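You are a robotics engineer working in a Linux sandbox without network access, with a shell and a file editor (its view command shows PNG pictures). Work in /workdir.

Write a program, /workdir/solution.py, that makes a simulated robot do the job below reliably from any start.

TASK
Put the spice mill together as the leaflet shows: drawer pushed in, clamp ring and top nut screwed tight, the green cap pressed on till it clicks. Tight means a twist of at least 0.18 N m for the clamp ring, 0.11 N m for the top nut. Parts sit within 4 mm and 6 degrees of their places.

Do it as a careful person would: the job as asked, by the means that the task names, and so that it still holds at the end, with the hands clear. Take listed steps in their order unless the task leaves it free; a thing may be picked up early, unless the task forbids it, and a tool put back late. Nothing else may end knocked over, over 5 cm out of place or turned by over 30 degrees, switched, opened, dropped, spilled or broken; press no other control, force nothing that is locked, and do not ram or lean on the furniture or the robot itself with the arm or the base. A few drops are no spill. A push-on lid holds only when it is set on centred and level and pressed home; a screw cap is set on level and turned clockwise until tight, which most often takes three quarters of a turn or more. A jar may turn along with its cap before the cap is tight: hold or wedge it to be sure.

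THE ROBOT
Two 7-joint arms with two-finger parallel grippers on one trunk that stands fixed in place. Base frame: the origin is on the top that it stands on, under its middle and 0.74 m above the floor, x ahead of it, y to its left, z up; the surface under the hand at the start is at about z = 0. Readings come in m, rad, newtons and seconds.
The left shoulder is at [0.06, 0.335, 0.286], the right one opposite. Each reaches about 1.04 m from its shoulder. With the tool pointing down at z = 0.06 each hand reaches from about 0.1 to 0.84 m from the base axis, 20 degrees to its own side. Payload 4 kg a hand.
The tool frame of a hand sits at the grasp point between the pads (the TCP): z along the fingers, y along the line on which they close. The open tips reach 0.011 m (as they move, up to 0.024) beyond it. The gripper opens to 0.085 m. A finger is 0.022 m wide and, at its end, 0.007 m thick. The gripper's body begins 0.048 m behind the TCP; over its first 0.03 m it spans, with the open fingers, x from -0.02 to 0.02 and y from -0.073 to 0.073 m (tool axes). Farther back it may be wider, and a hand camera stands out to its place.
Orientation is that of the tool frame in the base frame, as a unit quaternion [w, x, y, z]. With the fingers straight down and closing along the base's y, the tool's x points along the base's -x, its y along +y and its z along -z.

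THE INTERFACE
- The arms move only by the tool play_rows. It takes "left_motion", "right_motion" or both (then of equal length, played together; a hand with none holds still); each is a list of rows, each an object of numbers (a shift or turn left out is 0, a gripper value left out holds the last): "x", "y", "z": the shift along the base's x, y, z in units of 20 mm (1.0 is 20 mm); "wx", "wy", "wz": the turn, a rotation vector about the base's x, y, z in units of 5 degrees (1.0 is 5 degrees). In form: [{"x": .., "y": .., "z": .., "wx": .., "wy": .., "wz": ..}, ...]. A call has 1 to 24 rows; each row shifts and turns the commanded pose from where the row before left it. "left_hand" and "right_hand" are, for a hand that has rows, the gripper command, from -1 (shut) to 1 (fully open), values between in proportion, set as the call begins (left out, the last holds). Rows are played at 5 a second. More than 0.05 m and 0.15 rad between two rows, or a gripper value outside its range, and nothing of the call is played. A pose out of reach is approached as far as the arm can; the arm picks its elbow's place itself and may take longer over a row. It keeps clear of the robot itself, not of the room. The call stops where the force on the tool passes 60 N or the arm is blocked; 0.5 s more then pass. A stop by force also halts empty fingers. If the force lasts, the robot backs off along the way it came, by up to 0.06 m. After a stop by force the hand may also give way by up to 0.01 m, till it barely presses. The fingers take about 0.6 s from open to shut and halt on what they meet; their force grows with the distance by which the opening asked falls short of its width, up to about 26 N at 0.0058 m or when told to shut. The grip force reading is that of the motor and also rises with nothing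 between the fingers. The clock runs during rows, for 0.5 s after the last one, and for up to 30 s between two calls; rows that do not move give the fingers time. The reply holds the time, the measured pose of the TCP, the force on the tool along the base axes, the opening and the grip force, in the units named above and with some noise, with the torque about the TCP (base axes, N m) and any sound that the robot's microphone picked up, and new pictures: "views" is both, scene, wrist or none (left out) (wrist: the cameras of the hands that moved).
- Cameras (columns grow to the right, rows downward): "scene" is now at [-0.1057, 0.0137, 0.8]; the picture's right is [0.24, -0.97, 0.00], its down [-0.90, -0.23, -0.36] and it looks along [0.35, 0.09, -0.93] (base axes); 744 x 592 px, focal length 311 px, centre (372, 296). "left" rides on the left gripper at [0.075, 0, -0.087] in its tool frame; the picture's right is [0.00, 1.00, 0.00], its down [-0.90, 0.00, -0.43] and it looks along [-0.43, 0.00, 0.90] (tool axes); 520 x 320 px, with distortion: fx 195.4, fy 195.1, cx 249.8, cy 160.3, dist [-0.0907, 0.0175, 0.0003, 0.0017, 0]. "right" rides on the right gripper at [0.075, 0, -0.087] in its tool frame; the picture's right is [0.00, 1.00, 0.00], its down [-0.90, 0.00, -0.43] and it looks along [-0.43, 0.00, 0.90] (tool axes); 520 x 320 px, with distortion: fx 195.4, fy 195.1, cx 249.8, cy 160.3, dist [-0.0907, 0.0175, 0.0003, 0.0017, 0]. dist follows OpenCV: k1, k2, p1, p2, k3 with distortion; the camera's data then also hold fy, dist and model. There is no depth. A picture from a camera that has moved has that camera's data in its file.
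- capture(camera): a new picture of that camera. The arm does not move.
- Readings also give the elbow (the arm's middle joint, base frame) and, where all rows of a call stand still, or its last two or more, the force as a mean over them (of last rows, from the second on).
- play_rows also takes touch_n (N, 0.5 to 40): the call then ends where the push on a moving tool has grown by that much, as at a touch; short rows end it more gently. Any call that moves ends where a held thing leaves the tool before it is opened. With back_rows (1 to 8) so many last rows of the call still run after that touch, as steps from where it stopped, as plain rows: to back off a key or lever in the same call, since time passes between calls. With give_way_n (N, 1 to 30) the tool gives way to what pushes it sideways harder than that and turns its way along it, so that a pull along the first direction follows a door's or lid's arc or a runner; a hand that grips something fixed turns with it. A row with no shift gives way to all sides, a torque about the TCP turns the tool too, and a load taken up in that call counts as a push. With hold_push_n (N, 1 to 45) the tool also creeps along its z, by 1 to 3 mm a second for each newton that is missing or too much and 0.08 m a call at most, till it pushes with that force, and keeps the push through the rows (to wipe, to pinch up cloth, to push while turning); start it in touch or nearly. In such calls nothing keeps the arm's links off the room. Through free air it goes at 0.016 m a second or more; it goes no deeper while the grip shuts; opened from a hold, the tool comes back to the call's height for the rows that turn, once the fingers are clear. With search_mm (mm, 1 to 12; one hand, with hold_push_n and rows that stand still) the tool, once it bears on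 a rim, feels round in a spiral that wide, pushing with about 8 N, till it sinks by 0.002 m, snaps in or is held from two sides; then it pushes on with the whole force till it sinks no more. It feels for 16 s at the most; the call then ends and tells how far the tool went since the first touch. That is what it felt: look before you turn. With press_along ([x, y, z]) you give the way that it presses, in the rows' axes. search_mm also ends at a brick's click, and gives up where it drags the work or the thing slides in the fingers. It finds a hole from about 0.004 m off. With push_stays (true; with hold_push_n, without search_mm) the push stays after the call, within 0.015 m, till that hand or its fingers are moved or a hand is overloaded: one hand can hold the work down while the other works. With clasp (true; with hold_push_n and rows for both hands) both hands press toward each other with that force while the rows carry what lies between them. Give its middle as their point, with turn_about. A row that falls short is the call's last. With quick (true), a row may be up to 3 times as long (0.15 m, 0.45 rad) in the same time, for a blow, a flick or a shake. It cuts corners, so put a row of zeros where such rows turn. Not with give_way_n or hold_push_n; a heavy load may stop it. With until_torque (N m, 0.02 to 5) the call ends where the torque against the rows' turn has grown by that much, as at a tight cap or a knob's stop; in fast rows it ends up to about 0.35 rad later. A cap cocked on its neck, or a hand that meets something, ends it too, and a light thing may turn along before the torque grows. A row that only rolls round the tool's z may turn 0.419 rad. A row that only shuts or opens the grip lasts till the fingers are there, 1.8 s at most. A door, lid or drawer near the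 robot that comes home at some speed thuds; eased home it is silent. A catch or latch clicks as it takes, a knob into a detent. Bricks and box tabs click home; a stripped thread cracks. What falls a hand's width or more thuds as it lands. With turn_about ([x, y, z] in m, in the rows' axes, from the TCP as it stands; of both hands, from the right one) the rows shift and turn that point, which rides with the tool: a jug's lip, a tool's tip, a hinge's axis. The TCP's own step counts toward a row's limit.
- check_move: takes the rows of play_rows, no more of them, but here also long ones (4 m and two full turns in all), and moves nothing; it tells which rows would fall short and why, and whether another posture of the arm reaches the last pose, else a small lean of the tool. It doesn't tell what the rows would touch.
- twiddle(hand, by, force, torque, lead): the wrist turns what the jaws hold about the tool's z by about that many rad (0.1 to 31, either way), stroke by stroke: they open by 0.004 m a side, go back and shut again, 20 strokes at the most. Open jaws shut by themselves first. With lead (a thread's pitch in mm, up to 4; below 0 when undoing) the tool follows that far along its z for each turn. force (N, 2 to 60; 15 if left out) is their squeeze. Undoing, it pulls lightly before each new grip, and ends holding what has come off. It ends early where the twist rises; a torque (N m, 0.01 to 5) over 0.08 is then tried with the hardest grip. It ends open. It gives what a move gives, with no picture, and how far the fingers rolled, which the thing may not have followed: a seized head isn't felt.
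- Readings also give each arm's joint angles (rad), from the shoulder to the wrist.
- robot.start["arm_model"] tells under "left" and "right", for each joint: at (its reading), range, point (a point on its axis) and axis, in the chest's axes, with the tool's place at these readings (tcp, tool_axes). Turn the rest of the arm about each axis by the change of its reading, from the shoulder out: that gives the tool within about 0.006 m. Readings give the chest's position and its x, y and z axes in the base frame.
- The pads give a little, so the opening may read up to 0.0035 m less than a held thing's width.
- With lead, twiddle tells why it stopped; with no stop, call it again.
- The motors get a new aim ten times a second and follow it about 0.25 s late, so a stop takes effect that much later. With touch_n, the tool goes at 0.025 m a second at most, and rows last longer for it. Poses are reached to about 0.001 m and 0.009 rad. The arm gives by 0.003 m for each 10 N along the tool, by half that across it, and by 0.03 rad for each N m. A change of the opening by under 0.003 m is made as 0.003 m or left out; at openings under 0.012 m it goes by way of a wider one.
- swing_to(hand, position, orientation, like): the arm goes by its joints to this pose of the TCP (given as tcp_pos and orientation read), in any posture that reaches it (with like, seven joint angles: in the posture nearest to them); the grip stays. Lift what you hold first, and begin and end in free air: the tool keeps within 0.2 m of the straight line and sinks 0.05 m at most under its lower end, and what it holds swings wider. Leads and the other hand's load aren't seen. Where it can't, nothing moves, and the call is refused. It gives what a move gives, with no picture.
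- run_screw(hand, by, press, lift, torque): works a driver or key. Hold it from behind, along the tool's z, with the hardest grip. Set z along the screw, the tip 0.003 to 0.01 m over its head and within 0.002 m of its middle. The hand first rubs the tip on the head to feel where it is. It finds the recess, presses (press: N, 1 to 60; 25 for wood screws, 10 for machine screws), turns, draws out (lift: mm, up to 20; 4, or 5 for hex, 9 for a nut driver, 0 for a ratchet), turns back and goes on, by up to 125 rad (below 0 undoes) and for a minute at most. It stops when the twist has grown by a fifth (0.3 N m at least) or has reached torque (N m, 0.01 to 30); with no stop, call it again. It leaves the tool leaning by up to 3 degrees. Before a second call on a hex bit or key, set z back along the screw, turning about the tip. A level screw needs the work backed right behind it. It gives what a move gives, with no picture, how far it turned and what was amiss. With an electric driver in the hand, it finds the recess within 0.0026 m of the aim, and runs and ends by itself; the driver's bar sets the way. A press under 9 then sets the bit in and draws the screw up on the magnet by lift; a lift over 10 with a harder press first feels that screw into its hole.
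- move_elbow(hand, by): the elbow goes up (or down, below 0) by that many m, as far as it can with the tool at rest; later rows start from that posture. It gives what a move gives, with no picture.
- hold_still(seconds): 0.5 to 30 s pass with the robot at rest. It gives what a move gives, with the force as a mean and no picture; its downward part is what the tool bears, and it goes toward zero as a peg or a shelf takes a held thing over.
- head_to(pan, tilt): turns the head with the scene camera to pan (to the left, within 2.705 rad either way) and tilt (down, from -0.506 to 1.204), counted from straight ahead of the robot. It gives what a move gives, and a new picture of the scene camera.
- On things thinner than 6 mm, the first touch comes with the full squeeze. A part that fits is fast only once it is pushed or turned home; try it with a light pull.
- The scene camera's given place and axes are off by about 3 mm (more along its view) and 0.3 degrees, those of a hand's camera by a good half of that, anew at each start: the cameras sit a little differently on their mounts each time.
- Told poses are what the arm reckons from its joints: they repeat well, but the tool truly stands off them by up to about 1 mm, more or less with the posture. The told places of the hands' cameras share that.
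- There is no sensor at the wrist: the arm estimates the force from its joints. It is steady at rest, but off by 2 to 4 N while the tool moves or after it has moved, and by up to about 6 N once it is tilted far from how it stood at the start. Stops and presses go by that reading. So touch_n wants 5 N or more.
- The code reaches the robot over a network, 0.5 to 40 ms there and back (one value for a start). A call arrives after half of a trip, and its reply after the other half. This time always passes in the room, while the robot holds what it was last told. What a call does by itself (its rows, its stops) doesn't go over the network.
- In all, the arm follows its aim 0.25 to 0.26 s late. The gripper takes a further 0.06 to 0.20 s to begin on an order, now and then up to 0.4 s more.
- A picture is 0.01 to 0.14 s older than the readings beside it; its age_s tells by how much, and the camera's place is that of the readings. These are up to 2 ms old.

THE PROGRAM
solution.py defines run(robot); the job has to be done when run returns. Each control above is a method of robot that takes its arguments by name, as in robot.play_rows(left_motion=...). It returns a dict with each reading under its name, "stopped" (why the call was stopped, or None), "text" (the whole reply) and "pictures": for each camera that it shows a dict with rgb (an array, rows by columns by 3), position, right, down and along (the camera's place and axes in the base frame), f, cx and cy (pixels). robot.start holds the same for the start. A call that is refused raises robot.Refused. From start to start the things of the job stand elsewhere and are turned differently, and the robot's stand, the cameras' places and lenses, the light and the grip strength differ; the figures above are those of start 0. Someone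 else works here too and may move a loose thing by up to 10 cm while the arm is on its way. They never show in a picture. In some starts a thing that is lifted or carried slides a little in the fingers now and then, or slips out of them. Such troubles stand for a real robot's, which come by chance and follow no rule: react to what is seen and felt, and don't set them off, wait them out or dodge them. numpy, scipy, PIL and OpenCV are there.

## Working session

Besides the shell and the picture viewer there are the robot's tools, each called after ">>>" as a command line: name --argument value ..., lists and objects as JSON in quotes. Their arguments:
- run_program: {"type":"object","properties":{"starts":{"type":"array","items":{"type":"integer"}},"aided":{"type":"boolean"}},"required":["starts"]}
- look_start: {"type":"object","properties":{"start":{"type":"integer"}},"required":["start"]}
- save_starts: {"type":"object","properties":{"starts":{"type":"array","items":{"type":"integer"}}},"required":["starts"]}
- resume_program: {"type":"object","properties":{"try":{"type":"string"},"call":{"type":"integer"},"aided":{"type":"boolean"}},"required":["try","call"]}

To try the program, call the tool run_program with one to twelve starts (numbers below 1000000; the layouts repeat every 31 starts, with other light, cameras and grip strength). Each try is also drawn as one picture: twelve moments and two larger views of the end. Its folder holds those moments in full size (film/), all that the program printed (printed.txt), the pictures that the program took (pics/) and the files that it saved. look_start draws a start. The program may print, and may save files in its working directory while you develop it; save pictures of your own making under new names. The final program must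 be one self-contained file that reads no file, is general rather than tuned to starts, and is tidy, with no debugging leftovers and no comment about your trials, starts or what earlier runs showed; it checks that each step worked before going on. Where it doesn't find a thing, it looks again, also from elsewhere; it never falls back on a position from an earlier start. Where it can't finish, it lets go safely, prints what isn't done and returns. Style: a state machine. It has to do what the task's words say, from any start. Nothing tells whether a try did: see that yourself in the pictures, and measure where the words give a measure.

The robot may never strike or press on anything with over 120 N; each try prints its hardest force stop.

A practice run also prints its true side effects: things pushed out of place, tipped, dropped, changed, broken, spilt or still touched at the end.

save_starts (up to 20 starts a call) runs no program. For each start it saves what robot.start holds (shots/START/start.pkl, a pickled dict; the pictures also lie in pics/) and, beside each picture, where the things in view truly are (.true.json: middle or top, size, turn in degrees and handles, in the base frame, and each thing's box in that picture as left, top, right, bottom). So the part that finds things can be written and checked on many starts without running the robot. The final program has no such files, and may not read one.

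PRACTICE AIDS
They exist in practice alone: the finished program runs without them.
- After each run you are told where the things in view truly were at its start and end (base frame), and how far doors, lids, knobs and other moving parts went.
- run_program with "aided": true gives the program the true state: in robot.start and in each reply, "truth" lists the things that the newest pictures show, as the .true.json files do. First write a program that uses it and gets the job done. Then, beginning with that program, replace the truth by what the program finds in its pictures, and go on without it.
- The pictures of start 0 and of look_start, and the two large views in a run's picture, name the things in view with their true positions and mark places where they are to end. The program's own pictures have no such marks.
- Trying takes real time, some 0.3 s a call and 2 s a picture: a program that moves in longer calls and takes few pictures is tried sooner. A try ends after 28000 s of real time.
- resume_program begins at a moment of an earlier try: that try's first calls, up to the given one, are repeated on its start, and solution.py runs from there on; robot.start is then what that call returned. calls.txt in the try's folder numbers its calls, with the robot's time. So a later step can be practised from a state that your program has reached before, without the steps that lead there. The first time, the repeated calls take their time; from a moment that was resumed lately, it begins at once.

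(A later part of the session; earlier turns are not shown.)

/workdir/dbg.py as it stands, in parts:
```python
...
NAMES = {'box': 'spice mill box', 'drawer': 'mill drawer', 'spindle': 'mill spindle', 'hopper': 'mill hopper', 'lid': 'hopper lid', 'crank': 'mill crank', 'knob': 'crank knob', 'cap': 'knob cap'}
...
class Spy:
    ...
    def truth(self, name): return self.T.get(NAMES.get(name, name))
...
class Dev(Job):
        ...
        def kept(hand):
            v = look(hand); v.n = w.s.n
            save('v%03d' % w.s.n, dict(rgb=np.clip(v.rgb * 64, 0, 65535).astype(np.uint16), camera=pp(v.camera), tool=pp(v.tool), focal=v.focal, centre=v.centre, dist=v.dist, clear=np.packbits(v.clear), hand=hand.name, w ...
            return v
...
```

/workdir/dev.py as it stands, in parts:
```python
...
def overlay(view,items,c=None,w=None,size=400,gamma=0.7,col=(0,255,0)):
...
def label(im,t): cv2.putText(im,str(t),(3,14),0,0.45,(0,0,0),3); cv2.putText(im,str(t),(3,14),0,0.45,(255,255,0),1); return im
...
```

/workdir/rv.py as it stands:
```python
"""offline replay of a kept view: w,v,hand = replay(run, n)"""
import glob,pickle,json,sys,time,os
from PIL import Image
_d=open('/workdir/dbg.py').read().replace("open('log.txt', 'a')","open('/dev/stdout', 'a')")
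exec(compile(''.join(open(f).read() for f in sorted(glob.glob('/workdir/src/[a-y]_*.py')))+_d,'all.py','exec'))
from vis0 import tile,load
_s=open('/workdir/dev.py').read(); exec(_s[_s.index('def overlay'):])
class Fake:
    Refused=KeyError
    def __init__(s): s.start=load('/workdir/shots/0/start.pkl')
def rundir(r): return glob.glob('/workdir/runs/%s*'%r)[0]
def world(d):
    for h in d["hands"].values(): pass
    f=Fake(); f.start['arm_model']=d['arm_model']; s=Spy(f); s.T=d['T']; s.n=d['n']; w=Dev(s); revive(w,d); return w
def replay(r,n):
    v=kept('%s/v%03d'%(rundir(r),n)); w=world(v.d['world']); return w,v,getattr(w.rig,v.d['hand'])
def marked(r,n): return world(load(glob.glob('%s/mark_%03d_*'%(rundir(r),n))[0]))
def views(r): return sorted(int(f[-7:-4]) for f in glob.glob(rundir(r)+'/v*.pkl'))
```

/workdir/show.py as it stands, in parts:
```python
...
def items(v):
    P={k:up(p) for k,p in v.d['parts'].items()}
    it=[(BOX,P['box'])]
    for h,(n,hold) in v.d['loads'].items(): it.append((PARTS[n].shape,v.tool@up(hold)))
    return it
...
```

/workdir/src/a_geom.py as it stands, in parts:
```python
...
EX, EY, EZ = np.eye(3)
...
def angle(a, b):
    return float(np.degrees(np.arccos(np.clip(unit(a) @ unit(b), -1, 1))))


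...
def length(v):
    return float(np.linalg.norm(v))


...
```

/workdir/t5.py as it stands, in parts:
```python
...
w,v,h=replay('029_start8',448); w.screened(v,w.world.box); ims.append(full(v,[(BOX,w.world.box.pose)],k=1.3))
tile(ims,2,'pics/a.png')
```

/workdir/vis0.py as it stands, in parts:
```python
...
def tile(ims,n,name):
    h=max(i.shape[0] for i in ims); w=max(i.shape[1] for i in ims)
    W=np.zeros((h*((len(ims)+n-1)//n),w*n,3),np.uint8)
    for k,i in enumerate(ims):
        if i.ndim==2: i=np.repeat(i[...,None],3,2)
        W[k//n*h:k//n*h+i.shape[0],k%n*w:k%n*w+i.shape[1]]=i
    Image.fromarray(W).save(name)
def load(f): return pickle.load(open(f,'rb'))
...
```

View /workdir/runs/033_start70/film.png

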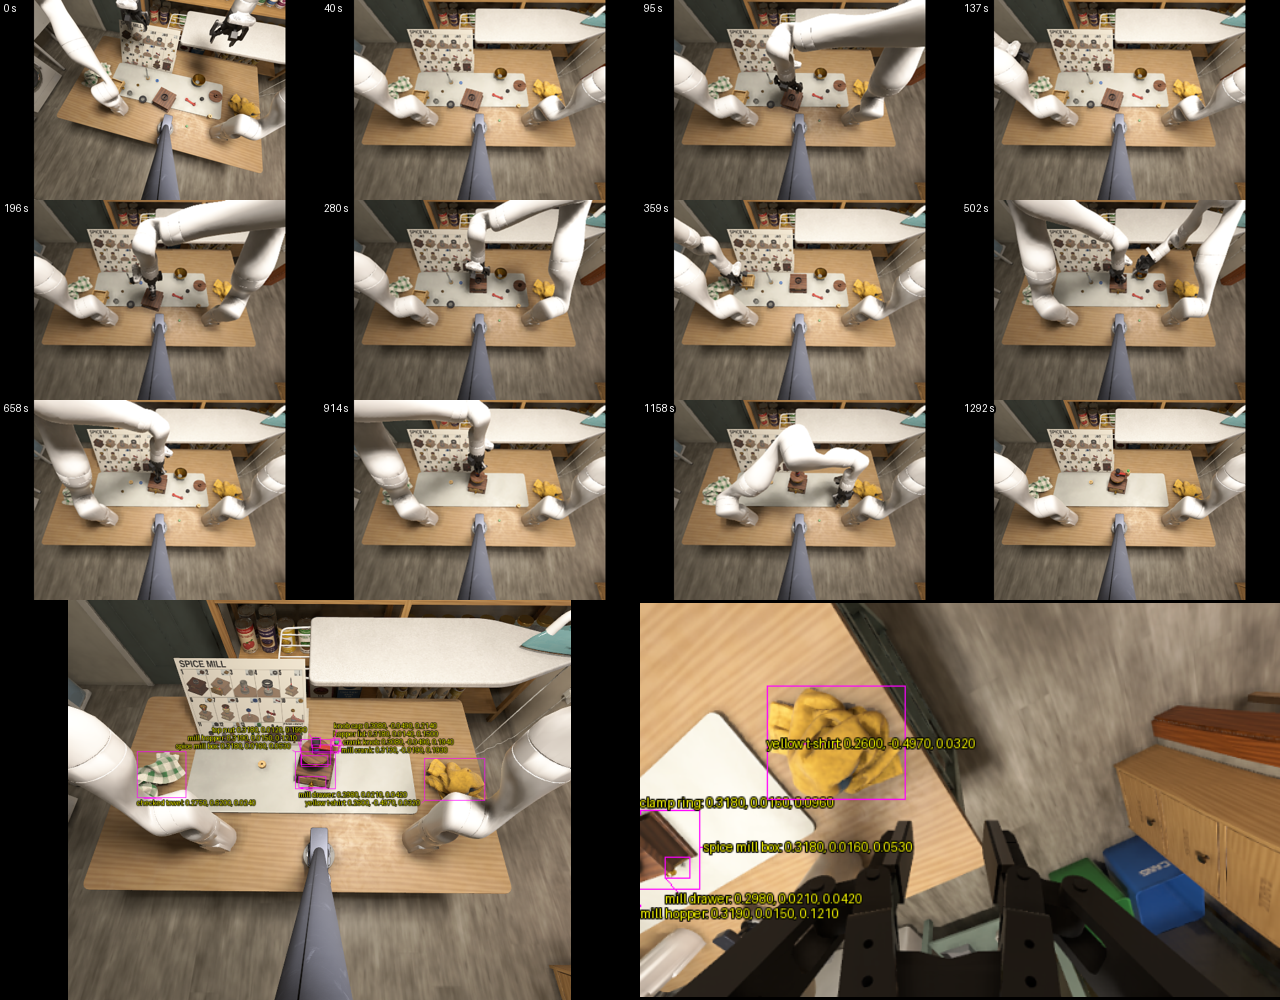

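```bash
cd /workdir; grep -v "mill True\|seated lid True" runs/033_start62/log.txt | cut -c1-190 | awk '/STATE CAP/{exit} {print}' | sed -n '15,200p'
```

```text
STATE BOX call 28 t 50.9 real 105
  #33 t88 inspect box at [161  50  48] tilt 6/6 err [-1.3 -0.6 -0.6] yaw 90.3 q 0.28(t4) 0.32(t5)
  #37 t95 front at [161  50  48] tilt 6/6 err [-1.3 -0.6 -0.6] yaw 0.0
  #42 t113 close_on box left pitch 0 open 59 now 44.9 True
  #48 t124 set_down box [272. 149.  53.] tilt 0
  #56 t139 calib left [ 0.3  0.9 -4.4] at [273 149  53] tilt 0/0 err [-0.8 -0.1 -0. ] yaw -0.5
  #65 t164 calib right [ 0.2  1.4 -1.6] at [274 148  53] tilt 0/0 err [-0.3 -0.9 -0. ] yaw -0.2
STATE DRAWER call 65 t 164.9 real 249
  #73 t191 inspect drawer at [365 411  32] tilt 0/0 err [-21.1   3.6  -0. ] yaw 178.9 q 0.32(t0) 0.25(t0)
  #77 t202 close_on drawer left pitch 0 open 20 now 4.8 True
  #78 t203 hold drawer False seen [7.6] change [0. 0. 0.] [0. 0. 0.] ['0.36/341'] at [365 410  32] tilt 0/0 err [-22.3   3.5  -0.1] yaw 179.9
  #84 t216 inspect drawer at [386 406  32] tilt 0/0 err [-1.4 -0.9 -0. ] yaw -0.1 q 0.24(t0) 0.23(t0)
  #87 t227 close_on drawer left pitch 0 open 20 now 6.8 True
  #88 t227 hold drawer True seen [0.] change [ 0.   0.1 -0. ] [0.2 0.  0.1] ['0.67/298'] at [385 406  32] tilt 0/0 err [-0.5 -0.9  0. ] yaw -0.4
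  #92 t236 slide drawer kept [ 0.  -0.   0.3] [-0.2 -0.1  0.1] ['0.71/302'] at [159  83 112] tilt 0/0 err [ 0.2  1.  -0.3] yaw -0.0
  #94 t238 slide drawer kept [0.1 0.  0.3] [-0.2  0.1  0.3] ['0.71/303'] at [159  84  44] tilt 0/1 err [ 0.1  1.1 -0.6] yaw -0.6
STATE PUSH_DRAWER call 99 t 247.2 real 385
  #102 t250 seated drawer True ['0.65/259'] at [231 124  42] tilt 0/0 err [ 0.8 -0.4 -0. ] yaw -0.3
  #111 t262 seated drawer True ['0.62/141'] at [257 139  42] tilt 0/0 err [ 1.5  1.  -0. ] yaw -0.2
STATE BURR_RING call 111 t 262.6 real 409
  #115 t269 inspect burr ring at [269 290  23] tilt 0/0 err [-0.5 -0.5 -0. ] q 0.35(t0) 0.31(t0)
  #121 t289 close_on burr ring right pitch 0 open 50 now 36.0 True
  #122 t290 hold burr ring True seen [-1.2] change [-0.7  0.1  0. ] [-0.  0.  0.] ['0.70/132'] at [270 289  23] tilt 0/0 err [-0.2 -0.1 -0.1]
  #125 t295 slide burr ring kept [-0.   0.1 -0.4] [-0.  0.  0.] ['0.64/130'] at [257 118 134] tilt 0/0 err [ 0.6 -0.4  0.1]
  #128 t299 feel_in True [ 0.3 -0.5  0.4] F [0.8 0.3 0.3]
  #133 t304 seated burr ring True ['0.69/111'] at [274 149  89] tilt 0/0 err [ 0.5 -0.3 -0. ]
STATE CLAMP_RING call 133 t 304.2 real 472
  #137 t308 inspect clamp ring at [341  35  20] tilt 0/0 err [-0.2 -0.9 -0.1] q 0.31(t0) 0.39(t0)
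  #140 t314 close_on clamp ring right pitch 0 open 68 now 52.9 True
  #141 t315 hold clamp ring True seen [0.2] change [0.1 0.1 0. ] [-0.  0. -0.] ['0.52/262'] at [341  35  20] tilt 0/0 err [ 0.  -0.8 -0.1]
  #144 t319 slide clamp ring kept [-0.   0.  -0.1] [ 0.  0. -0.] ['0.49/262'] at [256 118 138] tilt 0/0 err [ 0.3 -1.2 -0.1]
  #147 t323 feel_in True [-0.2 -0.3  0.2] F [ 0.3 -1.9  0.6]
STATE TIGHTEN_CLAMP_RING call 147 t 323.8 real 515
  #149 t331 brace left [-48.9  85.6  65.8] [-0.5 -0.7 -0.5] F [-1.  -1.4  0.8]
  #150 said: fingers rolled: 9.006 | strokes: 4
  #152 said: fingers rolled: 9.006 | strokes: 4
  #154 said: fingers rolled: 1.047 | strokes: 3 | stopped: the twist at the wrist rose to the torque asked for
  #156 said: fingers rolled: 0.0 | strokes: 2 | stopped: the twist at the wrist rose to the torque asked for
  #165 t459 seated clamp ring True ['0.54/148'] at [274 148  96] tilt 0/0 err [ 0.4 -0.2 -0.1]
STATE SPINDLE call 165 t 459.5 real 876
  #169 t465 inspect spindle at [390 219  77] tilt 0/0 err [ 0.2 -0.6 -0.5] q 0.35(t0) 0.31(t0)
  #174 t480 close_on spindle left pitch 0 open 25 now 10.9 True
  #175 t481 hold spindle True seen [-2.4] change [-1.   0.1  0. ] [ 0. -0. -0.] ['0.50/174'] at [390 221  77] tilt 0/0 err [-0.2  0.5 -0.5]
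  #178 t485 slide spindle kept [-0.   0.  -1.5] [ 0. -0.  0.] ['0.61/171'] at [249 174 197] tilt 0/0 err [-0.7  0.8 -0.1]
  #182 t494 feel_in True [-0.4 -0.1  0.2] F [ 0.4  0.4 -0.5]
  #187 t499 seated spindle True ['0.58/134'] at [274 147 131] tilt 0/0 err [-0.7 -1.6 -0.5]
STATE HOPPER call 187 t 499.0 real 947
  #191 t505 inspect hopper at [494 -66  30] tilt 18/18 err [-0.5 -0.  -1. ] q 0.54(t17) 0.47(t17)
  #196 t532 close_on hopper right pitch 0 open 17 now 4.1 True
  #201 t540 set_down hopper [420. -72.  35.] tilt 0
  #206 t545 inspect hopper at [419 -76  35] tilt 0/0 err [-0.4 -0.8 -0. ] q 0.38(t0) 0.40(t0)
  #209 t550 close_on hopper right pitch 0 open 17 now 4.1 True
  #210 t550 hold hopper True seen [0.4] change [0.1 0.1 0. ] [-0.3  0.  -0. ] ['0.40/358'] at [418 -76  35] tilt 0/0 err [-0.1  0.6 -0.1]
  #214 t558 slide hopper change [-0.2  0.8  2.2] [-0.6  0.   0. ] ['0.77/358'] at [258 117 254] tilt 1/1 err [-0.5 -0.6 -1.3]
  #220 t578 feel_in True [-0.2  0.4 -1.3] F [ 0.4 -1.4 -3.2]
  #225 t582 seated hopper True ['0.62/364'] at [275 148 121] tilt 0/0 err [-0.5 -1.  -0. ]
STATE LID call 225 t 582.6 real 1100
  #229 t588 inspect lid at [ 365 -299   24] tilt 0/0 err [-0.4 -0.6 -0. ] q 0.32(t0) 0.42(t0)
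  #232 t594 close_on lid right pitch 0 open 42 now 28.1 True
  #233 t595 hold lid True seen [-0.1] change [-0.1  0.1  0. ] [-0.  0. -0.] ['0.61/218'] at [ 364 -299   24] tilt 0/0 err [ 0.1 -0.7 -0.1]
  #236 t600 slide lid kept [-0.   0.1  0.3] [-0.  0. -0.] ['0.71/218'] at [257 118 239] tilt 0/0 err [-0.2 -0.4  0.1]
  #240 t613 feel_in True [ 0.9 -0.1 -0.1] F [ 1.  -1.2 -0.5]
STATE THRUST_WASHER call 245 t 618.8 real 1176
  #249 t630 inspect thrust washer at [372 275  16] tilt 0/0 err [-1.1 -0.6 -0. ] q 0.60(t0)
  #252 t635 close_on thrust washer left pitch 0 open 38 now 23.6 True
  #253 t636 hold thrust washer True seen [-1.] change [-0.6  0.1  0. ] [ 0. -0.  0.] ['0.66/67'] at [371 276  16] tilt 0/1 err [-0.8  0.7 -1.1]
  #256 t641 slide thrust washer kept [-0.   0.1 -0.4] [-0. -0.  0.] ['0.70/67'] at [251 173 233] tilt 0/1 err [-1.3  0.3 -1.3]
  #260 t650 peck True at 7.5 x 1 [-0.1 -0.7]
  #261 t651 feel_in True [-0.2 -0.4 -1.2] F [-0.2 -0.6  1.1]
  #266 t656 seated thrust washer True ['0.65/58'] at [274 150 166] tilt 0/0 err [-1.   0.8  0. ]
STATE CRANK call 266 t 656.5 real 1243
  #271 t666 inspect crank at [ 167 -215   23] tilt 0/0 err [ 0.   1.4 -0.2] yaw -0.6 q 0.40(t0) 0.44(t0)
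  #276 t681 close_on crank left pitch 0 open 21 now 6.8 True
  #281 t692 set_down crank [ 378. -232.   35.] tilt 0
  #283 t694 inspect crank at [ 378 -230   35] tilt 0/0 err [ 0.3  0.2 -0.2] yaw 0.0 q 0.52(t0)
  #288 t709 close_on crank right pitch 0 open 36 now 22.4 True
  #289 t710 hold crank True seen [-1.6] change [-0.9  0.2 -0. ] [-0. -0. -1.] ['0.67/187'] at [ 378 -229   35] tilt 0/0 err [-0.2  1.  -0.4] yaw 0.2
  #292 t716 slide crank kept [ 0.1  0.1 -0.1] [-0.8 -0.7  0.4] ['0.70/187'] at [239  93 251] tilt 0/0 err [-0.7 -1.1 -0.5] yaw 0.9
  #296 t727 peck True at 11.8 x 1 [-0.6  0.2]
  #297 t729 feel_in True [0.3 0.  3.2] F [ 1.  -1.7 -1.2]
  #302 t735 seated crank True ['0.73/180'] at [273 115 193] tilt 0/4 err [-0.6  1.3 -1.2] yaw -0.1
STATE LOCK_COLLAR call 302 t 735.6 real 1371
  #308 t750 inspect lock collar at [321 277  16] tilt 0/0 err [-1.4 -0.1 -0. ] q 0.21(t0) 0.35(t0)
  #312 t761 close_on lock collar left pitch 0 open 34 now 19.6 True
  #313 t761 hold lock collar True seen [0.1] change [0.1 0.  0. ] [ 0. -0.  0.] ['0.63/46'] at [320 277  16] tilt 0/0 err [-0.9 -0.1 -0. ]
MISHAP in LOCK_COLLAR call 315
STATE RECOVER call 315 t 767.6 real 1421
  #321 t781 set_down lock collar [401.   8.  16.] tilt 0
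     lock collar at [401   7  16] tilt 0/0 err [ 0.5  0.2 -0. ]
     top nut at [ 293 -131   20] tilt 0/0 err [-0.1 -0.2 -0.5]
     knob at [ 276 -343   25] tilt 0/0 err [-0.6 -0.2  0. ]
     cap at [ 167 -113    7] tilt 180/180 err [-0.1 -0.2 -0.5]
STATE LOCK_COLLAR call 348 t 827.8 real 1513
  #350 t838 inspect lock collar at [401   7  16] tilt 0/0 err [ 0.1  0.5 -0. ] q 0.48(t0)
  #354 t844 close_on lock collar right pitch 0 open 34 now 19.2 True
  #355 t845 hold lock collar True seen [-0.5] change [-0.2  0.1 -0. ] [ 0.  0. -0.] ['0.53/43'] at [401   7  16] tilt 0/0 err [-0.3  0.3 -0. ]
  #358 t850 seated crank True ['0.70/172'] at [273 115 193] tilt 0/4 err [ 0.3  0.9 -1.2] yaw 0.6
  #358 t850 slide lock collar kept [-0. -0. -1.] [-0.  0. -0.] ['0.70/43'] at [257 119 234] tilt 0/0 err [ 0.5 -0.1 -0.2]
  #361 t857 feel_in True [ 0.5 -0.5 -0.1] F [-0.6 -0.5 -1.6]
  #366 t863 seated lock collar True ['0.61/48'] at [275 147 187] tilt 0/3 err [-0.1 -0.1  0.1]
STATE TOP_NUT call 366 t 863.2 real 1573
  #368 t866 inspect top nut at [ 293 -132   21] tilt 0/0 err [ 0.  -0.6 -0.5] q 0.54(t0)
  #371 t871 close_on top nut right pitch 0 open 42 now 28.1 True
  #372 t872 hold top nut True seen [0.6] change [ 0.2  0.  -0. ] [ 0. -0. -0.] ['0.43/83'] at [ 293 -131   21] tilt 0/0 err [-0.5 -0.4 -0.5]
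  #375 t877 seated crank True ['0.70/162'] at [273 116 193] tilt 0/3 err [0.2 1.2 0.8] yaw 0.4
  #375 t877 slide top nut kept [0.  0.  0.6] [-0. -0.  0.] ['0.45/85'] at [258 119 242] tilt 0/0 err [ 0.  -0.5  0. ]
  #378 t883 feel_in True [ 0.3  0.  -0.9] F [ 0.3 -1.4  3.1]
STATE TIGHTEN_TOP_NUT call 378 t 883.2 real 1608
  #379 t884 seated crank True ['0.73/58'] at [273 116 193] tilt 0/3 err [ 0.1 -0.2 -0.2] yaw 0.6
  #382 t896 brace left [-58.9  46.5 171.6] [-0.1 -0.9 -0.3] F [ 0.3 -2.1  1.9]
  #383 said: fingers rolled: 9.006 | strokes: 4
  #385 said: fingers rolled: 9.006 | strokes: 4
  #387 said: fingers rolled: 9.006 | strokes: 4
  #389 said: fingers rolled: 9.006 | strokes: 4
  #391 said: fingers rolled: 3.508 | strokes: 4 | stopped: the twist at the wrist rose to the torque asked for
  #393 said: fingers rolled: 0.035 | strokes: 2 | stopped: the twist at the wrist rose to the torque asked for
  #402 t1122 seated top nut True ['0.50/79'] at [274 149 200] tilt 0/1 err [-0.2 -0.7  0.6]
STATE KNOB call 402 t 1122.7 real 2576
  #406 t1131 inspect knob at [ 277 -343   25] tilt 0/0 err [-0.4 -0.2 -0. ] q 0.48(t0) 0.41(t0)
  #410 t1142 close_on knob right pitch -15 open 40 now 25.7 True
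  #415 t1151 set_down knob [ 338. -271.   25.] tilt 0
  #418 t1156 inspect knob at [ 336 -272   25] tilt 0/0 err [-0.8  0.1 -0. ] q 0.47(t0)
  #422 t1167 close_on knob right pitch 0 open 40 now 25.7 True
  #423 t1167 hold knob True seen [-1.2] change [-0.7  0.1  0. ] [ 0. -0.  0.] ['0.63/56'] at [ 336 -273   25] tilt 0/0 err [-0.2 -0.5 -0. ]
  #426 t1172 seated crank True ['0.73/38'] at [267 176 193] tilt 0/1 err [ 2.3 -4.7 -0.2] yaw -6.7
  #426 t1172 slide knob kept [-0.   0.  -0.6] [0. 0. 0.] ['0.63/56'] at [272  49 260] tilt 0/0 err [ 0.  -0.4 -0.3]
  #428 t1175 seated crank True ['0.66/151'] at [265 180 193] tilt 0/1 err [ 0.1 -0.7 -0.2] yaw -1.7
  #428 t1175 slide knob kept [-0.   0.1 -0.6] [-0.  0. -0.] ['0.67/56'] at [263 171 260] tilt 0/0 err [ 0.2 -0.9 -0.4]
  #432 t1186 feel_in True [ 0.2 -0.9 -0.1] F [ 0.1 -1.6 -0.3]
  #437 t1192 seated knob True ['0.69/65'] at [258 211 194] tilt 0/2 err [0.6 0.2 0.1]
```

```bash
cd /workdir && awk '/STATE CAP/{f=1} f{print}' runs/033_start62/log.txt | grep -v "mill True\|seated lid True" | cut -c1-190 ; sed -n '312,316p' runs/033_start62/calls.txt | cut -c1-300; grep -E "^31[3-6] " runs/033_start62/joints.txt
```

```text
STATE CAP call 437 t 1192.0 real 2699
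  #441 t1198 inspect cap at [ 167 -114    7] tilt 0/180 err [-0.2 -1.2 -0.5] q 0.41(t0) 0.30(t0)
  #447 t1218 close_on cap left pitch 0 open 30 now 16.0 True
  #448 t1219 hold cap True seen [-2.5] change [-0.9  0.  -0. ] [ 0. -0. -0.] ['0.48/39'] at [ 168 -114    7] tilt 0/179 err [ 0.6  0.9 -0.5]
  #451 t1226 seated crank True ['0.63/197'] at [264 182 193] tilt 0/2 err [-1.1  0.1 -0.1] yaw -0.5
  #451 t1226 slide cap kept [-0.   0.  -2.4] [ 0. -0.  0.] ['0.64/38'] at [249 245 255] tilt 0/179 err [-0.9  1.   0.1]
  #460 t1241 peck False at 5.6 x 6 [-1.4 -0.1]
  #460 t1241 feel_in False [-1.4 -0.1  4.8] F [-0.9  0.3  5.9]
  #464 t1246 seated crank True ['0.65/194'] at [264 182 193] tilt 0/2 err [-1.  -0.4 -0.1] yaw -0.4
  #464 t1246 slide cap change [-0.   0.  -2.5] [ 0. -0.  0.] ['0.60/38'] at [247 245 257] tilt 0/179 err [-0.5  0.3  1.9]
  #482 t1277 peck False at 7.8 x 15 [-0.4  1.4]
  #482 t1277 feel_in False [-0.4  1.4  7.2] F [-0.3  0.8  7.2]
  #486 t1280 seated crank True ['0.63/207'] at [264 182 193] tilt 0/2 err [-1.3  0.  -0.1] yaw -0.5
  #486 t1280 slide cap kept [-0.   0.   0.1] [ 0. -0.  0.] ['0.62/38'] at [247 245 255] tilt 0/179 err [-1.   1.2  2.6]
  #519 t1336 peck False at 8.0 x 30 [-2.6  0.5]
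  #519 t1336 feel_in False [-2.6  0.5  7.1] F [-1.1  0.2  3.9]
  #523 t1339 seated crank True ['0.62/193'] at [263 181 193] tilt 0/2 err [-0.9  0.2  0. ] yaw -0.1
  #523 t1339 slide cap kept [-0.   0.  -0.1] [ 0. -0.  0.] ['0.62/38'] at [247 245 254] tilt 0/179 err [-0.4  0.5  2.3]
  #556 t1396 peck False at 7.7 x 30 [ 2.1 -1.1]
  #556 t1396 feel_in False [ 2.1 -1.1  7.4] F [1.2 1.5 5.7]
  RAISE the cap does not go on
MISHAP in CAP call 557
STATE RECOVER call 557 t 1397.2 real 3516
  #563 t1409 set_down cap [ 219. -110.   18.] tilt 0
     cap at [ 220 -111   19] tilt 180/180 err [-0.5 -0.1 -0.5]
STATE CAP call 591 t 1461.8 real 3616
  #595 t1468 inspect cap at [ 221 -111   18] tilt 180/180 err [-0.4  0.  -0.5] q 0.39(t0) 0.33(t179)
  #601 t1495 close_on cap left pitch -120 open 30 now 16.0 True
  #607 t1508 set_down cap [ 219. -110.   20.] tilt 104
  #611 t1514 inspect cap at [ 222 -110   19] tilt 0/90 err [-0.8  1.2 -1.5] q 0.46(t0) 0.44(t0)
  #615 t1523 close_on cap left pitch 0 open 30 now 15.6 True
  #616 t1524 hold cap True seen [1.4] change [0. 0. 0.] [0. 0. 0.] ['0.27/40'] at [ 222 -110   19] tilt 0/91 err [-0.9  0.2 -1.5]
  #619 t1531 seated crank True ['0.62/209'] at [262 181 193] tilt 0/2 err [-1.8  0.5  0. ] yaw 0.4
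  #619 t1531 slide cap change [-0.   0.  -5.3] [0. 0. 0.] ['0.44/38'] at [245 246 259] tilt 0/91 err [-0.6 -0.2  4.4]
  #628 t1546 peck False at 10.6 x 6 [ 1.1 -0.2]
  #628 t1546 feel_in False [ 1.1 -0.2 10.1] F [-0.7  1.5  5.9]
  #632 t1550 seated crank True ['0.57/189'] at [262 180 193] tilt 0/2 err [-1.3 -0.5  0.1] yaw -1.3
  #632 t1550 slide cap kept [ 0.   0.  -0.2] [0. 0. 0.] ['0.43/38'] at [236 241 255] tilt 0/91 err [-0.3 -0.8  4. ]
  #650 t1581 peck False at 10.6 x 15 [-1.6  0.3]
  #650 t1581 feel_in False [-1.6  0.3 10.2] F [-0.5  0.3  5.1]
  #654 t1584 seated crank True ['0.59/188'] at [262 181 193] tilt 0/2 err [-1.  -0.4  0.1] yaw -1.1
  #654 t1584 slide cap kept [ 0.   0.  -0.2] [0. 0. 0.] ['0.43/38'] at [236 241 255] tilt 0/91 err [-0.4 -0.4  3.6]
  #687 t1641 peck False at 10.5 x 30 [-2.4 -0.3]
  #687 t1641 feel_in False [-2.4 -0.3 10. ] F [2.3 1.3 4.8]
  #691 t1644 seated crank True ['0.58/193'] at [262 181 193] tilt 0/2 err [-1.   0.1  0.1] yaw 1.3
  #691 t1644 slide cap kept [ 0.   0.  -0.2] [0. 0. 0.] ['0.41/38'] at [236 240 255] tilt 0/91 err [-0.5 -0.   4.2]
  #724 t1700 peck False at 10.4 x 30 [0.3 2. ]
  #724 t1700 feel_in False [0.3 2.  9.7] F [1.7 0.7 4.6]
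  RAISE the cap does not go on
MISHAP in CAP call 725
STATE RECOVER call 725 t 1701.6 real 4506
  #731 t1712 set_down cap [ 219. -110.   18.] tilt 0
     cap at [ 216 -112   19] tilt 0/90 err [-2.8 -1.8 -1.5]
STATE CAP call 761 t 1768.7 real 4616
  #764 t1774 inspect cap at [ 218 -111   19] tilt 0/90 err [-0.7 -0.6 -1.5] q 0.47(t0)
  #768 t1781 close_on cap right pitch 0 open 30 now 12.8 True
  #769 t1782 hold cap True seen [-0.1] change [0. 0. 0.] [0. 0. 0.] ['0.21/30'] at [ 219 -111   19] tilt 0/89 err [-0.2  1.4 -3.5]
  #773 t1792 seated crank True ['0.59/195'] at [262 181 193] tilt 0/2 err [-1.8 -0.4  0.1] yaw -1.5
  #773 t1792 slide cap kept [-0.  -0.  -0.9] [ 0. -0. -0.] ['0.28/30'] at [223 229 254] tilt 0/89 err [ 1.7 -1.2 -3.6]
  #776 t1798 feel_in True [-0.7  0.   2.8] F [ 1.  -3.4 -0.8]
  RAISE the cap does not click
MISHAP in CAP call 779
STATE RECOVER call 779 t 1809.0 real 4767
  #785 t1821 set_down cap [260. -71.  18.] tilt 0
     cap at [257 -73  19] tilt 0/90 err [-1.6 -1.3 -1.5]
STATE CAP call 810 t 1866.5 real 4903
  #812 t1869 inspect cap at [259 -72  18] tilt 0/90 err [-0.3 -0.3 -1.5] q 0.43(t0)
  #816 t1875 close_on cap right pitch 0 open 30 now 17.7 True
  #817 t1876 hold cap True seen [-0.2] change [0. 0. 0.] [0. 0. 0.] ['0.27/48'] at [258 -72  19] tilt 0/90 err [-1.1 -0.3 -1.5]
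  #821 t1885 seated crank True ['0.36/214'] at [260 186 193] tilt 0/7 err [ 1.6 -2.8  1.1] yaw -1.9
  #821 t1885 slide cap change [-0.  -0.1 -2.6] [ 0.  0. -0.] ['0.45/44'] at [224 230 257] tilt 0/89 err [0.5 0.7 1.3]
  #824 t1891 feel_in True [0.4 0.7 0.9] F [ 0.9 -2.3 -0.1]
  RAISE the cap does not click
MISHAP in CAP call 827
STATE RECOVER call 827 t 1901.9 real 5074
  #829 said: stops so far: 1, the hardest at 74 N | stopped in row 5 (right hand): the force on the tool passed its limit at 74 N (the readings are from after the stop); the commanded pose i
  RAISE stopped in row 5 (right hand): the force on the tool passed its limit at 74 N (the readings are from after the stop); the commanded pose is now the measured one
MISHAP in RECOVER call 829
STATE RECOVER call 829 t 1905.5 real 5117
  #830 said: stops so far: 1, the hardest at 74 N
  #831 said: stops so far: 1, the hardest at 74 N
  #832 said: stops so far: 1, the hardest at 74 N
  #834 said: stops so far: 1, the hardest at 74 N
  #835 said: stops so far: 1, the hardest at 74 N
  #835 t1915 set_down cap [260. -71.  18.] tilt 0
  #836 said: stops so far: 1, the hardest at 74 N
  #837 said: stops so far: 1, the hardest at 74 N
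  #838 said: stops so far: 1, the hardest at 74 N
  #839 said: stops so far: 1, the hardest at 74 N
  #840 said: stops so far: 1, the hardest at 74 N
  #841 said: stops so far: 1, the hardest at 74 N
  #842 said: stops so far: 1, the hardest at 74 N
  #843 said: stops so far: 1, the hardest at 74 N
  #844 said: stops so far: 1, the hardest at 74 N
  #845 said: stops so far: 1, the hardest at 74 N
  #846 said: stops so far: 1, the hardest at 74 N
  #847 said: stops so far: 1, the hardest at 74 N
  #848 said: stops so far: 1, the hardest at 74 N
  #849 said: stops so far: 1, the hardest at 74 N
  #850 said: stops so far: 1, the hardest at 74 N
  #851 said: stops so far: 1, the hardest at 74 N
  #852 said: stops so far: 1, the hardest at 74 N
  #853 said: stops so far: 1, the hardest at 74 N
  #854 said: stops so far: 1, the hardest at 74 N
  #855 said: stops so far: 1, the hardest at 74 N
  #856 said: stops so far: 1, the hardest at 74 N
  #857 said: stops so far: 1, the hardest at 74 N
  #858 said: stops so far: 1, the hardest at 74 N
  #859 said: stops so far: 1, the hardest at 74 N
  #860 said: stops so far: 1, the hardest at 74 N
  #861 said: stops so far: 1, the hardest at 74 N
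  #862 said: stops so far: 1, the hardest at 74 N
  #863 said: stops so far: 1, the hardest at 74 N
     cap at [260 -69  19] tilt 0/90 err [-1.5  0.5 -1.5]
STATE CAP call 863 t 1966.6 real 5252
  #864 said: stops so far: 1, the hardest at 74 N
  #865 said: stops so far: 1, the hardest at 74 N
  #866 said: stops so far: 1, the hardest at 74 N
  #867 said: stops so far: 1, the hardest at 74 N
  #867 t1972 inspect cap at [261 -70  20] tilt 90/90 err [ 0.2 -0.9  0.3] q 0.36(t0) 0.36(t89)
  #868 said: stops so far: 1, the hardest at 74 N
  #869 said: stops so far: 1, the hardest at 74 N
  #870 said: stops so far: 1, the hardest at 74 N
  #871 said: stops so far: 1, the hardest at 74 N
  #872 said: stops so far: 1, the hardest at 74 N
  #872 t1983 close_on cap right pitch -75 open 30 now 15.6 True
  #873 said: stops so far: 1, the hardest at 74 N
  #874 said: stops so far: 1, the hardest at 74 N
  #875 said: stops so far: 1, the hardest at 74 N
  #876 said: stops so far: 1, the hardest at 74 N
  #877 said: stops so far: 1, the hardest at 74 N
  #878 said: stops so far: 1, the hardest at 74 N
  #878 t1996 set_down cap [260. -71.  22.] tilt 30
  #879 said: stops so far: 1, the hardest at 74 N
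  #880 said: stops so far: 1, the hardest at 74 N
  #881 said: stops so far: 1, the hardest at 74 N
  #882 said: stops so far: 1, the hardest at 74 N
  #882 t2002 inspect cap at [262 -75  19] tilt 0/0 err [-0.2 -1.  -0.5] q 0.76(t0) 0.72(t0)
  #883 said: stops so far: 1, the hardest at 74 N
  #884 said: stops so far: 1, the hardest at 74 N
  #885 said: stops so far: 1, the hardest at 74 N
  #885 t2010 close_on cap right pitch 0 open 30 now 15.6 True
  #886 said: stops so far: 1, the hardest at 74 N
  #886 t2010 hold cap True seen [-0.8] change [-0.1  0.   0. ] [ 0.  0. -0.] ['0.39/39'] at [261 -75  19] tilt 0/1 err [ 0.2 -0.  -0.5]
  #887 said: stops so far: 1, the hardest at 74 N
  #888 said: stops so far: 1, the hardest at 74 N
  #889 said: stops so far: 1, the hardest at 74 N
  #889 t2017 seated crank True ['0.63/125'] at [240 146 193] tilt 0/2 err [ 0.1 -1.6  0.1] yaw -2.8
  #889 t2017 slide cap kept [-0.   0.  -1.2] [ 0. -0.  0.] ['0.66/39'] at [220 234 255] tilt 0/1 err [-0.3  0.  -0.6]
  #890 said: stops so far: 1, the hardest at 74 N
  #891 said: stops so far: 1, the hardest at 74 N
  #891 t2020 seated crank True ['0.57/202'] at [240 147 193] tilt 0/2 err [-0.2 -1.2  0.1] yaw -1.6
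  #891 t2020 slide cap kept [-0.   0.  -1.3] [-0. -0.  0.] ['0.68/39'] at [179 165 255] tilt 0/1 err [ 0.1  0.5 -0.9]
  #892 said: stops so far: 1, the hardest at 74 N
  #893 said: stops so far: 1, the hardest at 74 N
  #894 said: stops so far: 1, the hardest at 74 N
  #894 t2026 feel_in True [-0.6 -0.1 -1.8] F [ 0.8 -1.4  1.6]
  #895 said: heard: snap | stops so far: 1, the hardest at 74 N | stopped in row 13 (right hand): the force on the tool changed by as much as was asked; the commanded pose now lies on the ro
  #896 said: stops so far: 1, the hardest at 74 N
  #897 said: stops so far: 1, the hardest at 74 N
  #898 said: stops so far: 1, the hardest at 74 N
  #899 said: stops so far: 1, the hardest at 74 N
  #900 said: stops so far: 1, the hardest at 74 N
  #900 t2035 seated cap True ['0.74/44'] at [209 148 215] tilt 0/2 err [-0.3 -0.4  0.9]
STATE TURN_CRANK call 900 t 2035.0 real 5457
  #901 said: stops so far: 1, the hardest at 74 N
  #902 said: stops so far: 1, the hardest at 74 N
  #902 t2038 seated crank True ['0.67/100'] at [240 147 193] tilt 0/2 err [ 0.1 -0.5  0.1] yaw -1.7
  #903 said: stops so far: 1, the hardest at 74 N
  #904 said: stops so far: 1, the hardest at 74 N
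  #905 said: stops so far: 1, the hardest at 74 N
  #906 said: stops so far: 1, the hardest at 74 N
  #907 said: stops so far: 1, the hardest at 74 N
  #908 said: stops so far: 1, the hardest at 74 N
  #909 said: stops so far: 1, the hardest at 74 N
  #910 said: stops so far: 1, the hardest at 74 N
  #911 said: stops so far: 1, the hardest at 74 N
  #912 said: stops so far: 1, the hardest at 74 N
  #912 t2056 seated crank True ['0.69/130'] at [290 117 193] tilt 0/1 err [-1.1  0.4  0.2] yaw 2.6
STATE CHECK call 912 t 2056.7 real 5534
  #913 said: stops so far: 1, the hardest at 74 N
  #914 said: stops so far: 1, the hardest at 74 N
  #914 t2060 seated drawer True ['0.54/141'] at [258 135  42] tilt 0/0 err [ 0.1 -1.   0.3] yaw -0.9
  #915 said: stops so far: 1, the hardest at 74 N
END DONE [] t 2066.6 real 5553
312 761.0 s play_rows
313 761.7 s play_rows
314 762.9 s play_rows
315 767.6 s play_rows
316 768.5 s play_rows
313 761.7 1409 play l 1 [320.  279.8  39. ] [ 56  45  68 141 -70  44 -23] [ 1.5 -0.7  0.8] 0.0196 
314 762.9 1412 play l 3 [320.5 280.1  74.7] [ 62  40  75 140 -59  46 -32] [ 0.3 -0.9  0.2] 0.0196 
315 767.6 1420 play l 20 [251.8 174.1 258.2] [147  14 126 122 -13  67  29] [ 0.4 -0.2  2.1] 0.0196 
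316 768.5 1422 play l 2 [251.6 173.8 267.7] [147  15 127 121 -13  69  30] [ 1.6 -1.4  0.2] 0.0196 
```

```bash
cd /workdir && cat > t3.py <<'E'
from rv import *
R='033_start62'; V=views(R); print([v for v in V if v>437])
ims=[]
for n in (439,441,593,595,609,611,764,812,865,867,880,882):
    if n not in V: print('no',n); continue
    w,v,h=replay(R,n); t=w.s.truth('cap'); c=np.array(t['centre'])
    im=overlay(v,[],c=c,w=0.04,size=300); label(im,'%d t%d y%d s%.0f d%.0f'%(n,t['tilt'],t['yaw'],angle(v.camera.p-c,EZ),1e3*length(v.camera.p-c))); ims.append(im)
tile(ims,4,'pics/a.png')
E
python3 t3.py; grep -E "^8(2[4-9]|3[0-2]) " runs/033_start62/joints.txt | cut -c1-150
```

```text
[439, 441, 448, 451, 464, 486, 523, 569, 571, 573, 576, 578, 580, 583, 585, 587, 589, 591, 593, 595, 609, 611, 616, 619, 632, 654, 691, 737, 740, 742, 744, 746, 749, 753, 755, 757, 759, 761, 764, 769, 773, 788, 790, 792, 795, 797, 799, 802, 804, 806, 808, 810, 812, 817, 821, 839, 842, 844, 846, 849, 851, 854, 857, 859, 861, 863, 865, 867, 880, 882, 886, 889, 891, 900, 902, 912, 914]
824 1891.0 4974 play r 12 [248.8 215.  233.4] [  71   40    0   62    0   78 -101] [ 0.9 -2.3 -0.1] 0.0177 stopped in row 11 (right hand): the force o
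825 1894.5 5000 play r 15 [249.3 216.8 227.2] [  71   40    0   63    0   76 -101] [ 0.5 -2.9 10.6] 0.0177 
826 1898.2 5036 play r 16 [248.4 220.2 223.6] [  71   40    0   63   -1   76 -101] [ 0.7 -1.8 22.9] 0.0133 
827 1901.9 5074 play r 16 [247.8 223.3 221.5] [  71   40    0   64   -1   75 -101] [-0.5 -1.3 39.8] 0.0133 
828 1903.5 5092 play r 5 [248.7 216.6 226.2] [  71   40    0   63    0   77 -100] [ 1.1 -2.1  3. ] 0.0128 
829 1905.5 5117 play r 15 [231.4 155.5 233.9] [ 63  29  -9  83   2  64 -71] [ 0.8 -1.6 -6.4] 0.0128 stops so far: 1, the hardest at 74 N | stopped in 
830 1906.7 5122 play r 3 [232.7 156.1 257.2] [ 63  27  -9  80   1  68 -71] [-1.  -0.7 -2.3] 0.0128 stops so far: 1, the hardest at 74 N
831 1909.7 5133 play r 10 [260.3 -70.2  62.7] [ 40  29 -16 127  17  26  -9] [ 0.4 -1.5 -2.7] 0.0128 stops so far: 1, the hardest at 74 N
832 1911.3 5138 swin r 0 [259.3 -71.4  60.3] [ 52  28   0 128   1  24   7] [ 1.5 -1.5 -1.4] 0.0128 stops so far: 1, the hardest at 74 N
```

View /workdir/pics/a.png

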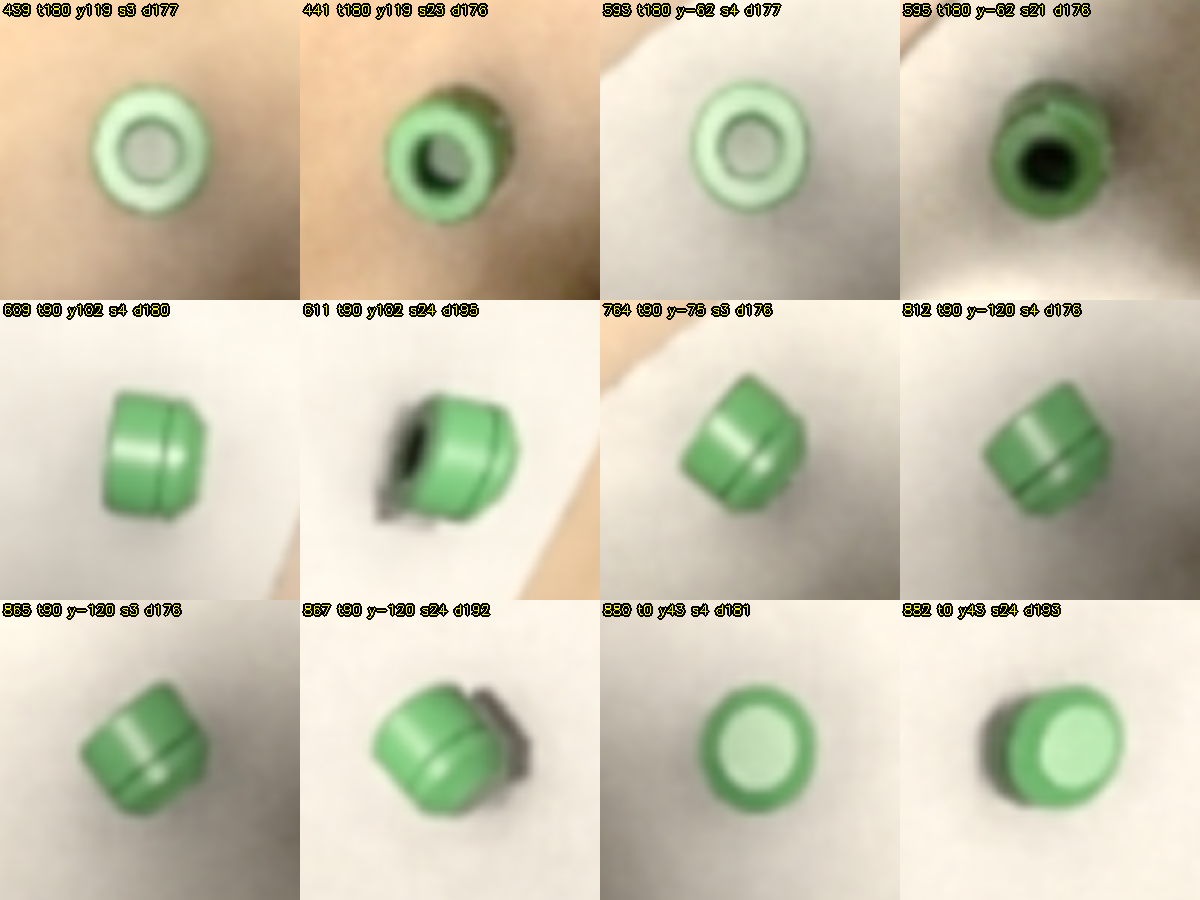

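```bash
cd /workdir && cat > t3.py <<'E'
from rv import *
ims=[]
for f in sorted(glob.glob('runs/028_start*/cu_*.pkl')):
    n=f.split('cu_')[1][:-5]; 
    T=load(os.path.dirname(f)+'/T0.pkl'); 
    name={'topnut':'top nut','top_nut':'top nut'}.get(n,n)
    t=T.get(NAMES.get(name,name)) or [v for k,v in T.items() if n.split('_')[0] in k][0]
    if t['size'][0]>0.06 or (t['tilt']<5 and 'nut' not in n): continue
    v=kept(f); c=np.array(t['centre'])
    im=overlay(v,[],c=c,w=max(t['size'])*2.2,size=240); label(im,'%s %s t%d y%d s%.0f'%(f[14:16],n,t['tilt'],t['yaw'],angle(v.camera.p-c,EZ))); ims.append(im)
for R,ns in (('033_start62',(368,372,375,402)),('033_start70',(348,350,357,361))):
  for n in ns:
    w,v,h=replay(R,n); t=w.s.truth('top nut'); c=np.array(t['centre'])
    im=overlay(v,[],c=c,w=0.06,size=240); label(im,'%d t%d s%.0f'%(n,t['tilt'],angle(v.camera.p-c,EZ))); ims.append(im)
print(len(ims)); tile(ims,6,'pics/a.png')
E
python3 t3.py; cat ex6.py | head -40
```

```text
26
def run(robot):
    t0=time.time(); rig=Rig(robot); T=truth(robot.start); L,R=rig.hands
    def tool(h,y,z=0.19,x=0.32): return Pose([x,y,z],frame(-EZ,-h.side*EY))
    park={h:Pose(h.shoulder*[1,1,0]+0.36*heading(h.side*70)+0.33*EZ,frame(-EZ,heading(0))) for h in rig.hands}
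    rig.play({h:h.across(h.aim,park[h]) for h in rig.hands}); snap(rig,'scene','scene')
    for h in rig.hands: print(h.joints,h.roll(h.pose),h.elbow)
    yc=T['white work board']['centre'][1]
    ys=yc+np.linspace(0.45,-0.45,8)
    for k in range(4):
        goal={L:Pose([0.32,ys[k],0.19],frame(-EZ,-EY)),R:Pose([0.32,ys[k+4],0.19],frame(-EZ,EY))}
        goal[L]=goal[L].shifted(0.04*EY); goal[R]=goal[R].shifted(-0.04*EY)
        rig.play({h:h.across(h.aim,goal[h]) for h in rig.hands})
        for h in rig.hands:
            snap(rig,h.name,f'sv{k}{h.name}')
            if k in(0,3): print(np.round(h.joints,2),round(h.roll(h.pose)),round(h.strain(h.pose),2),rig.reply['stopped'])
    if T['spice mill box']['tilt']==0 and T['spice mill box']['centre'][0]>0.3:
        rig.play({h:h.across(h.aim,park[h]) for h in rig.hands})
        for h,n in((L,'spice mill box'),(R,'spice mill box')):
            c=np.array(T[n]['centre'])*[1,1,0]
            for i,(z,r,g) in enumerate([(0.19,-120,.085),(0.19,-40,.085),(0.19,40,.06),(0.19,120,.04),(0.17,120,.02),(0.17,0,0),(0.17,-120,.085)]):
                p=c+z*EZ
                rig.play({h:h.across(h.aim,Pose(p,h.unrolled(p,-EZ)@about(EZ,r)))+[]},{h:g}); snap(rig,h.name,f'cal{i}{h.name}')
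            rig.play({h:h.across(h.aim,park[h])})
        print(robot.check_move(left_motion=[{'x':-10,'y':-10,'z':-14}]))
    print(time.time()-t0,rig.reply['time'])
```

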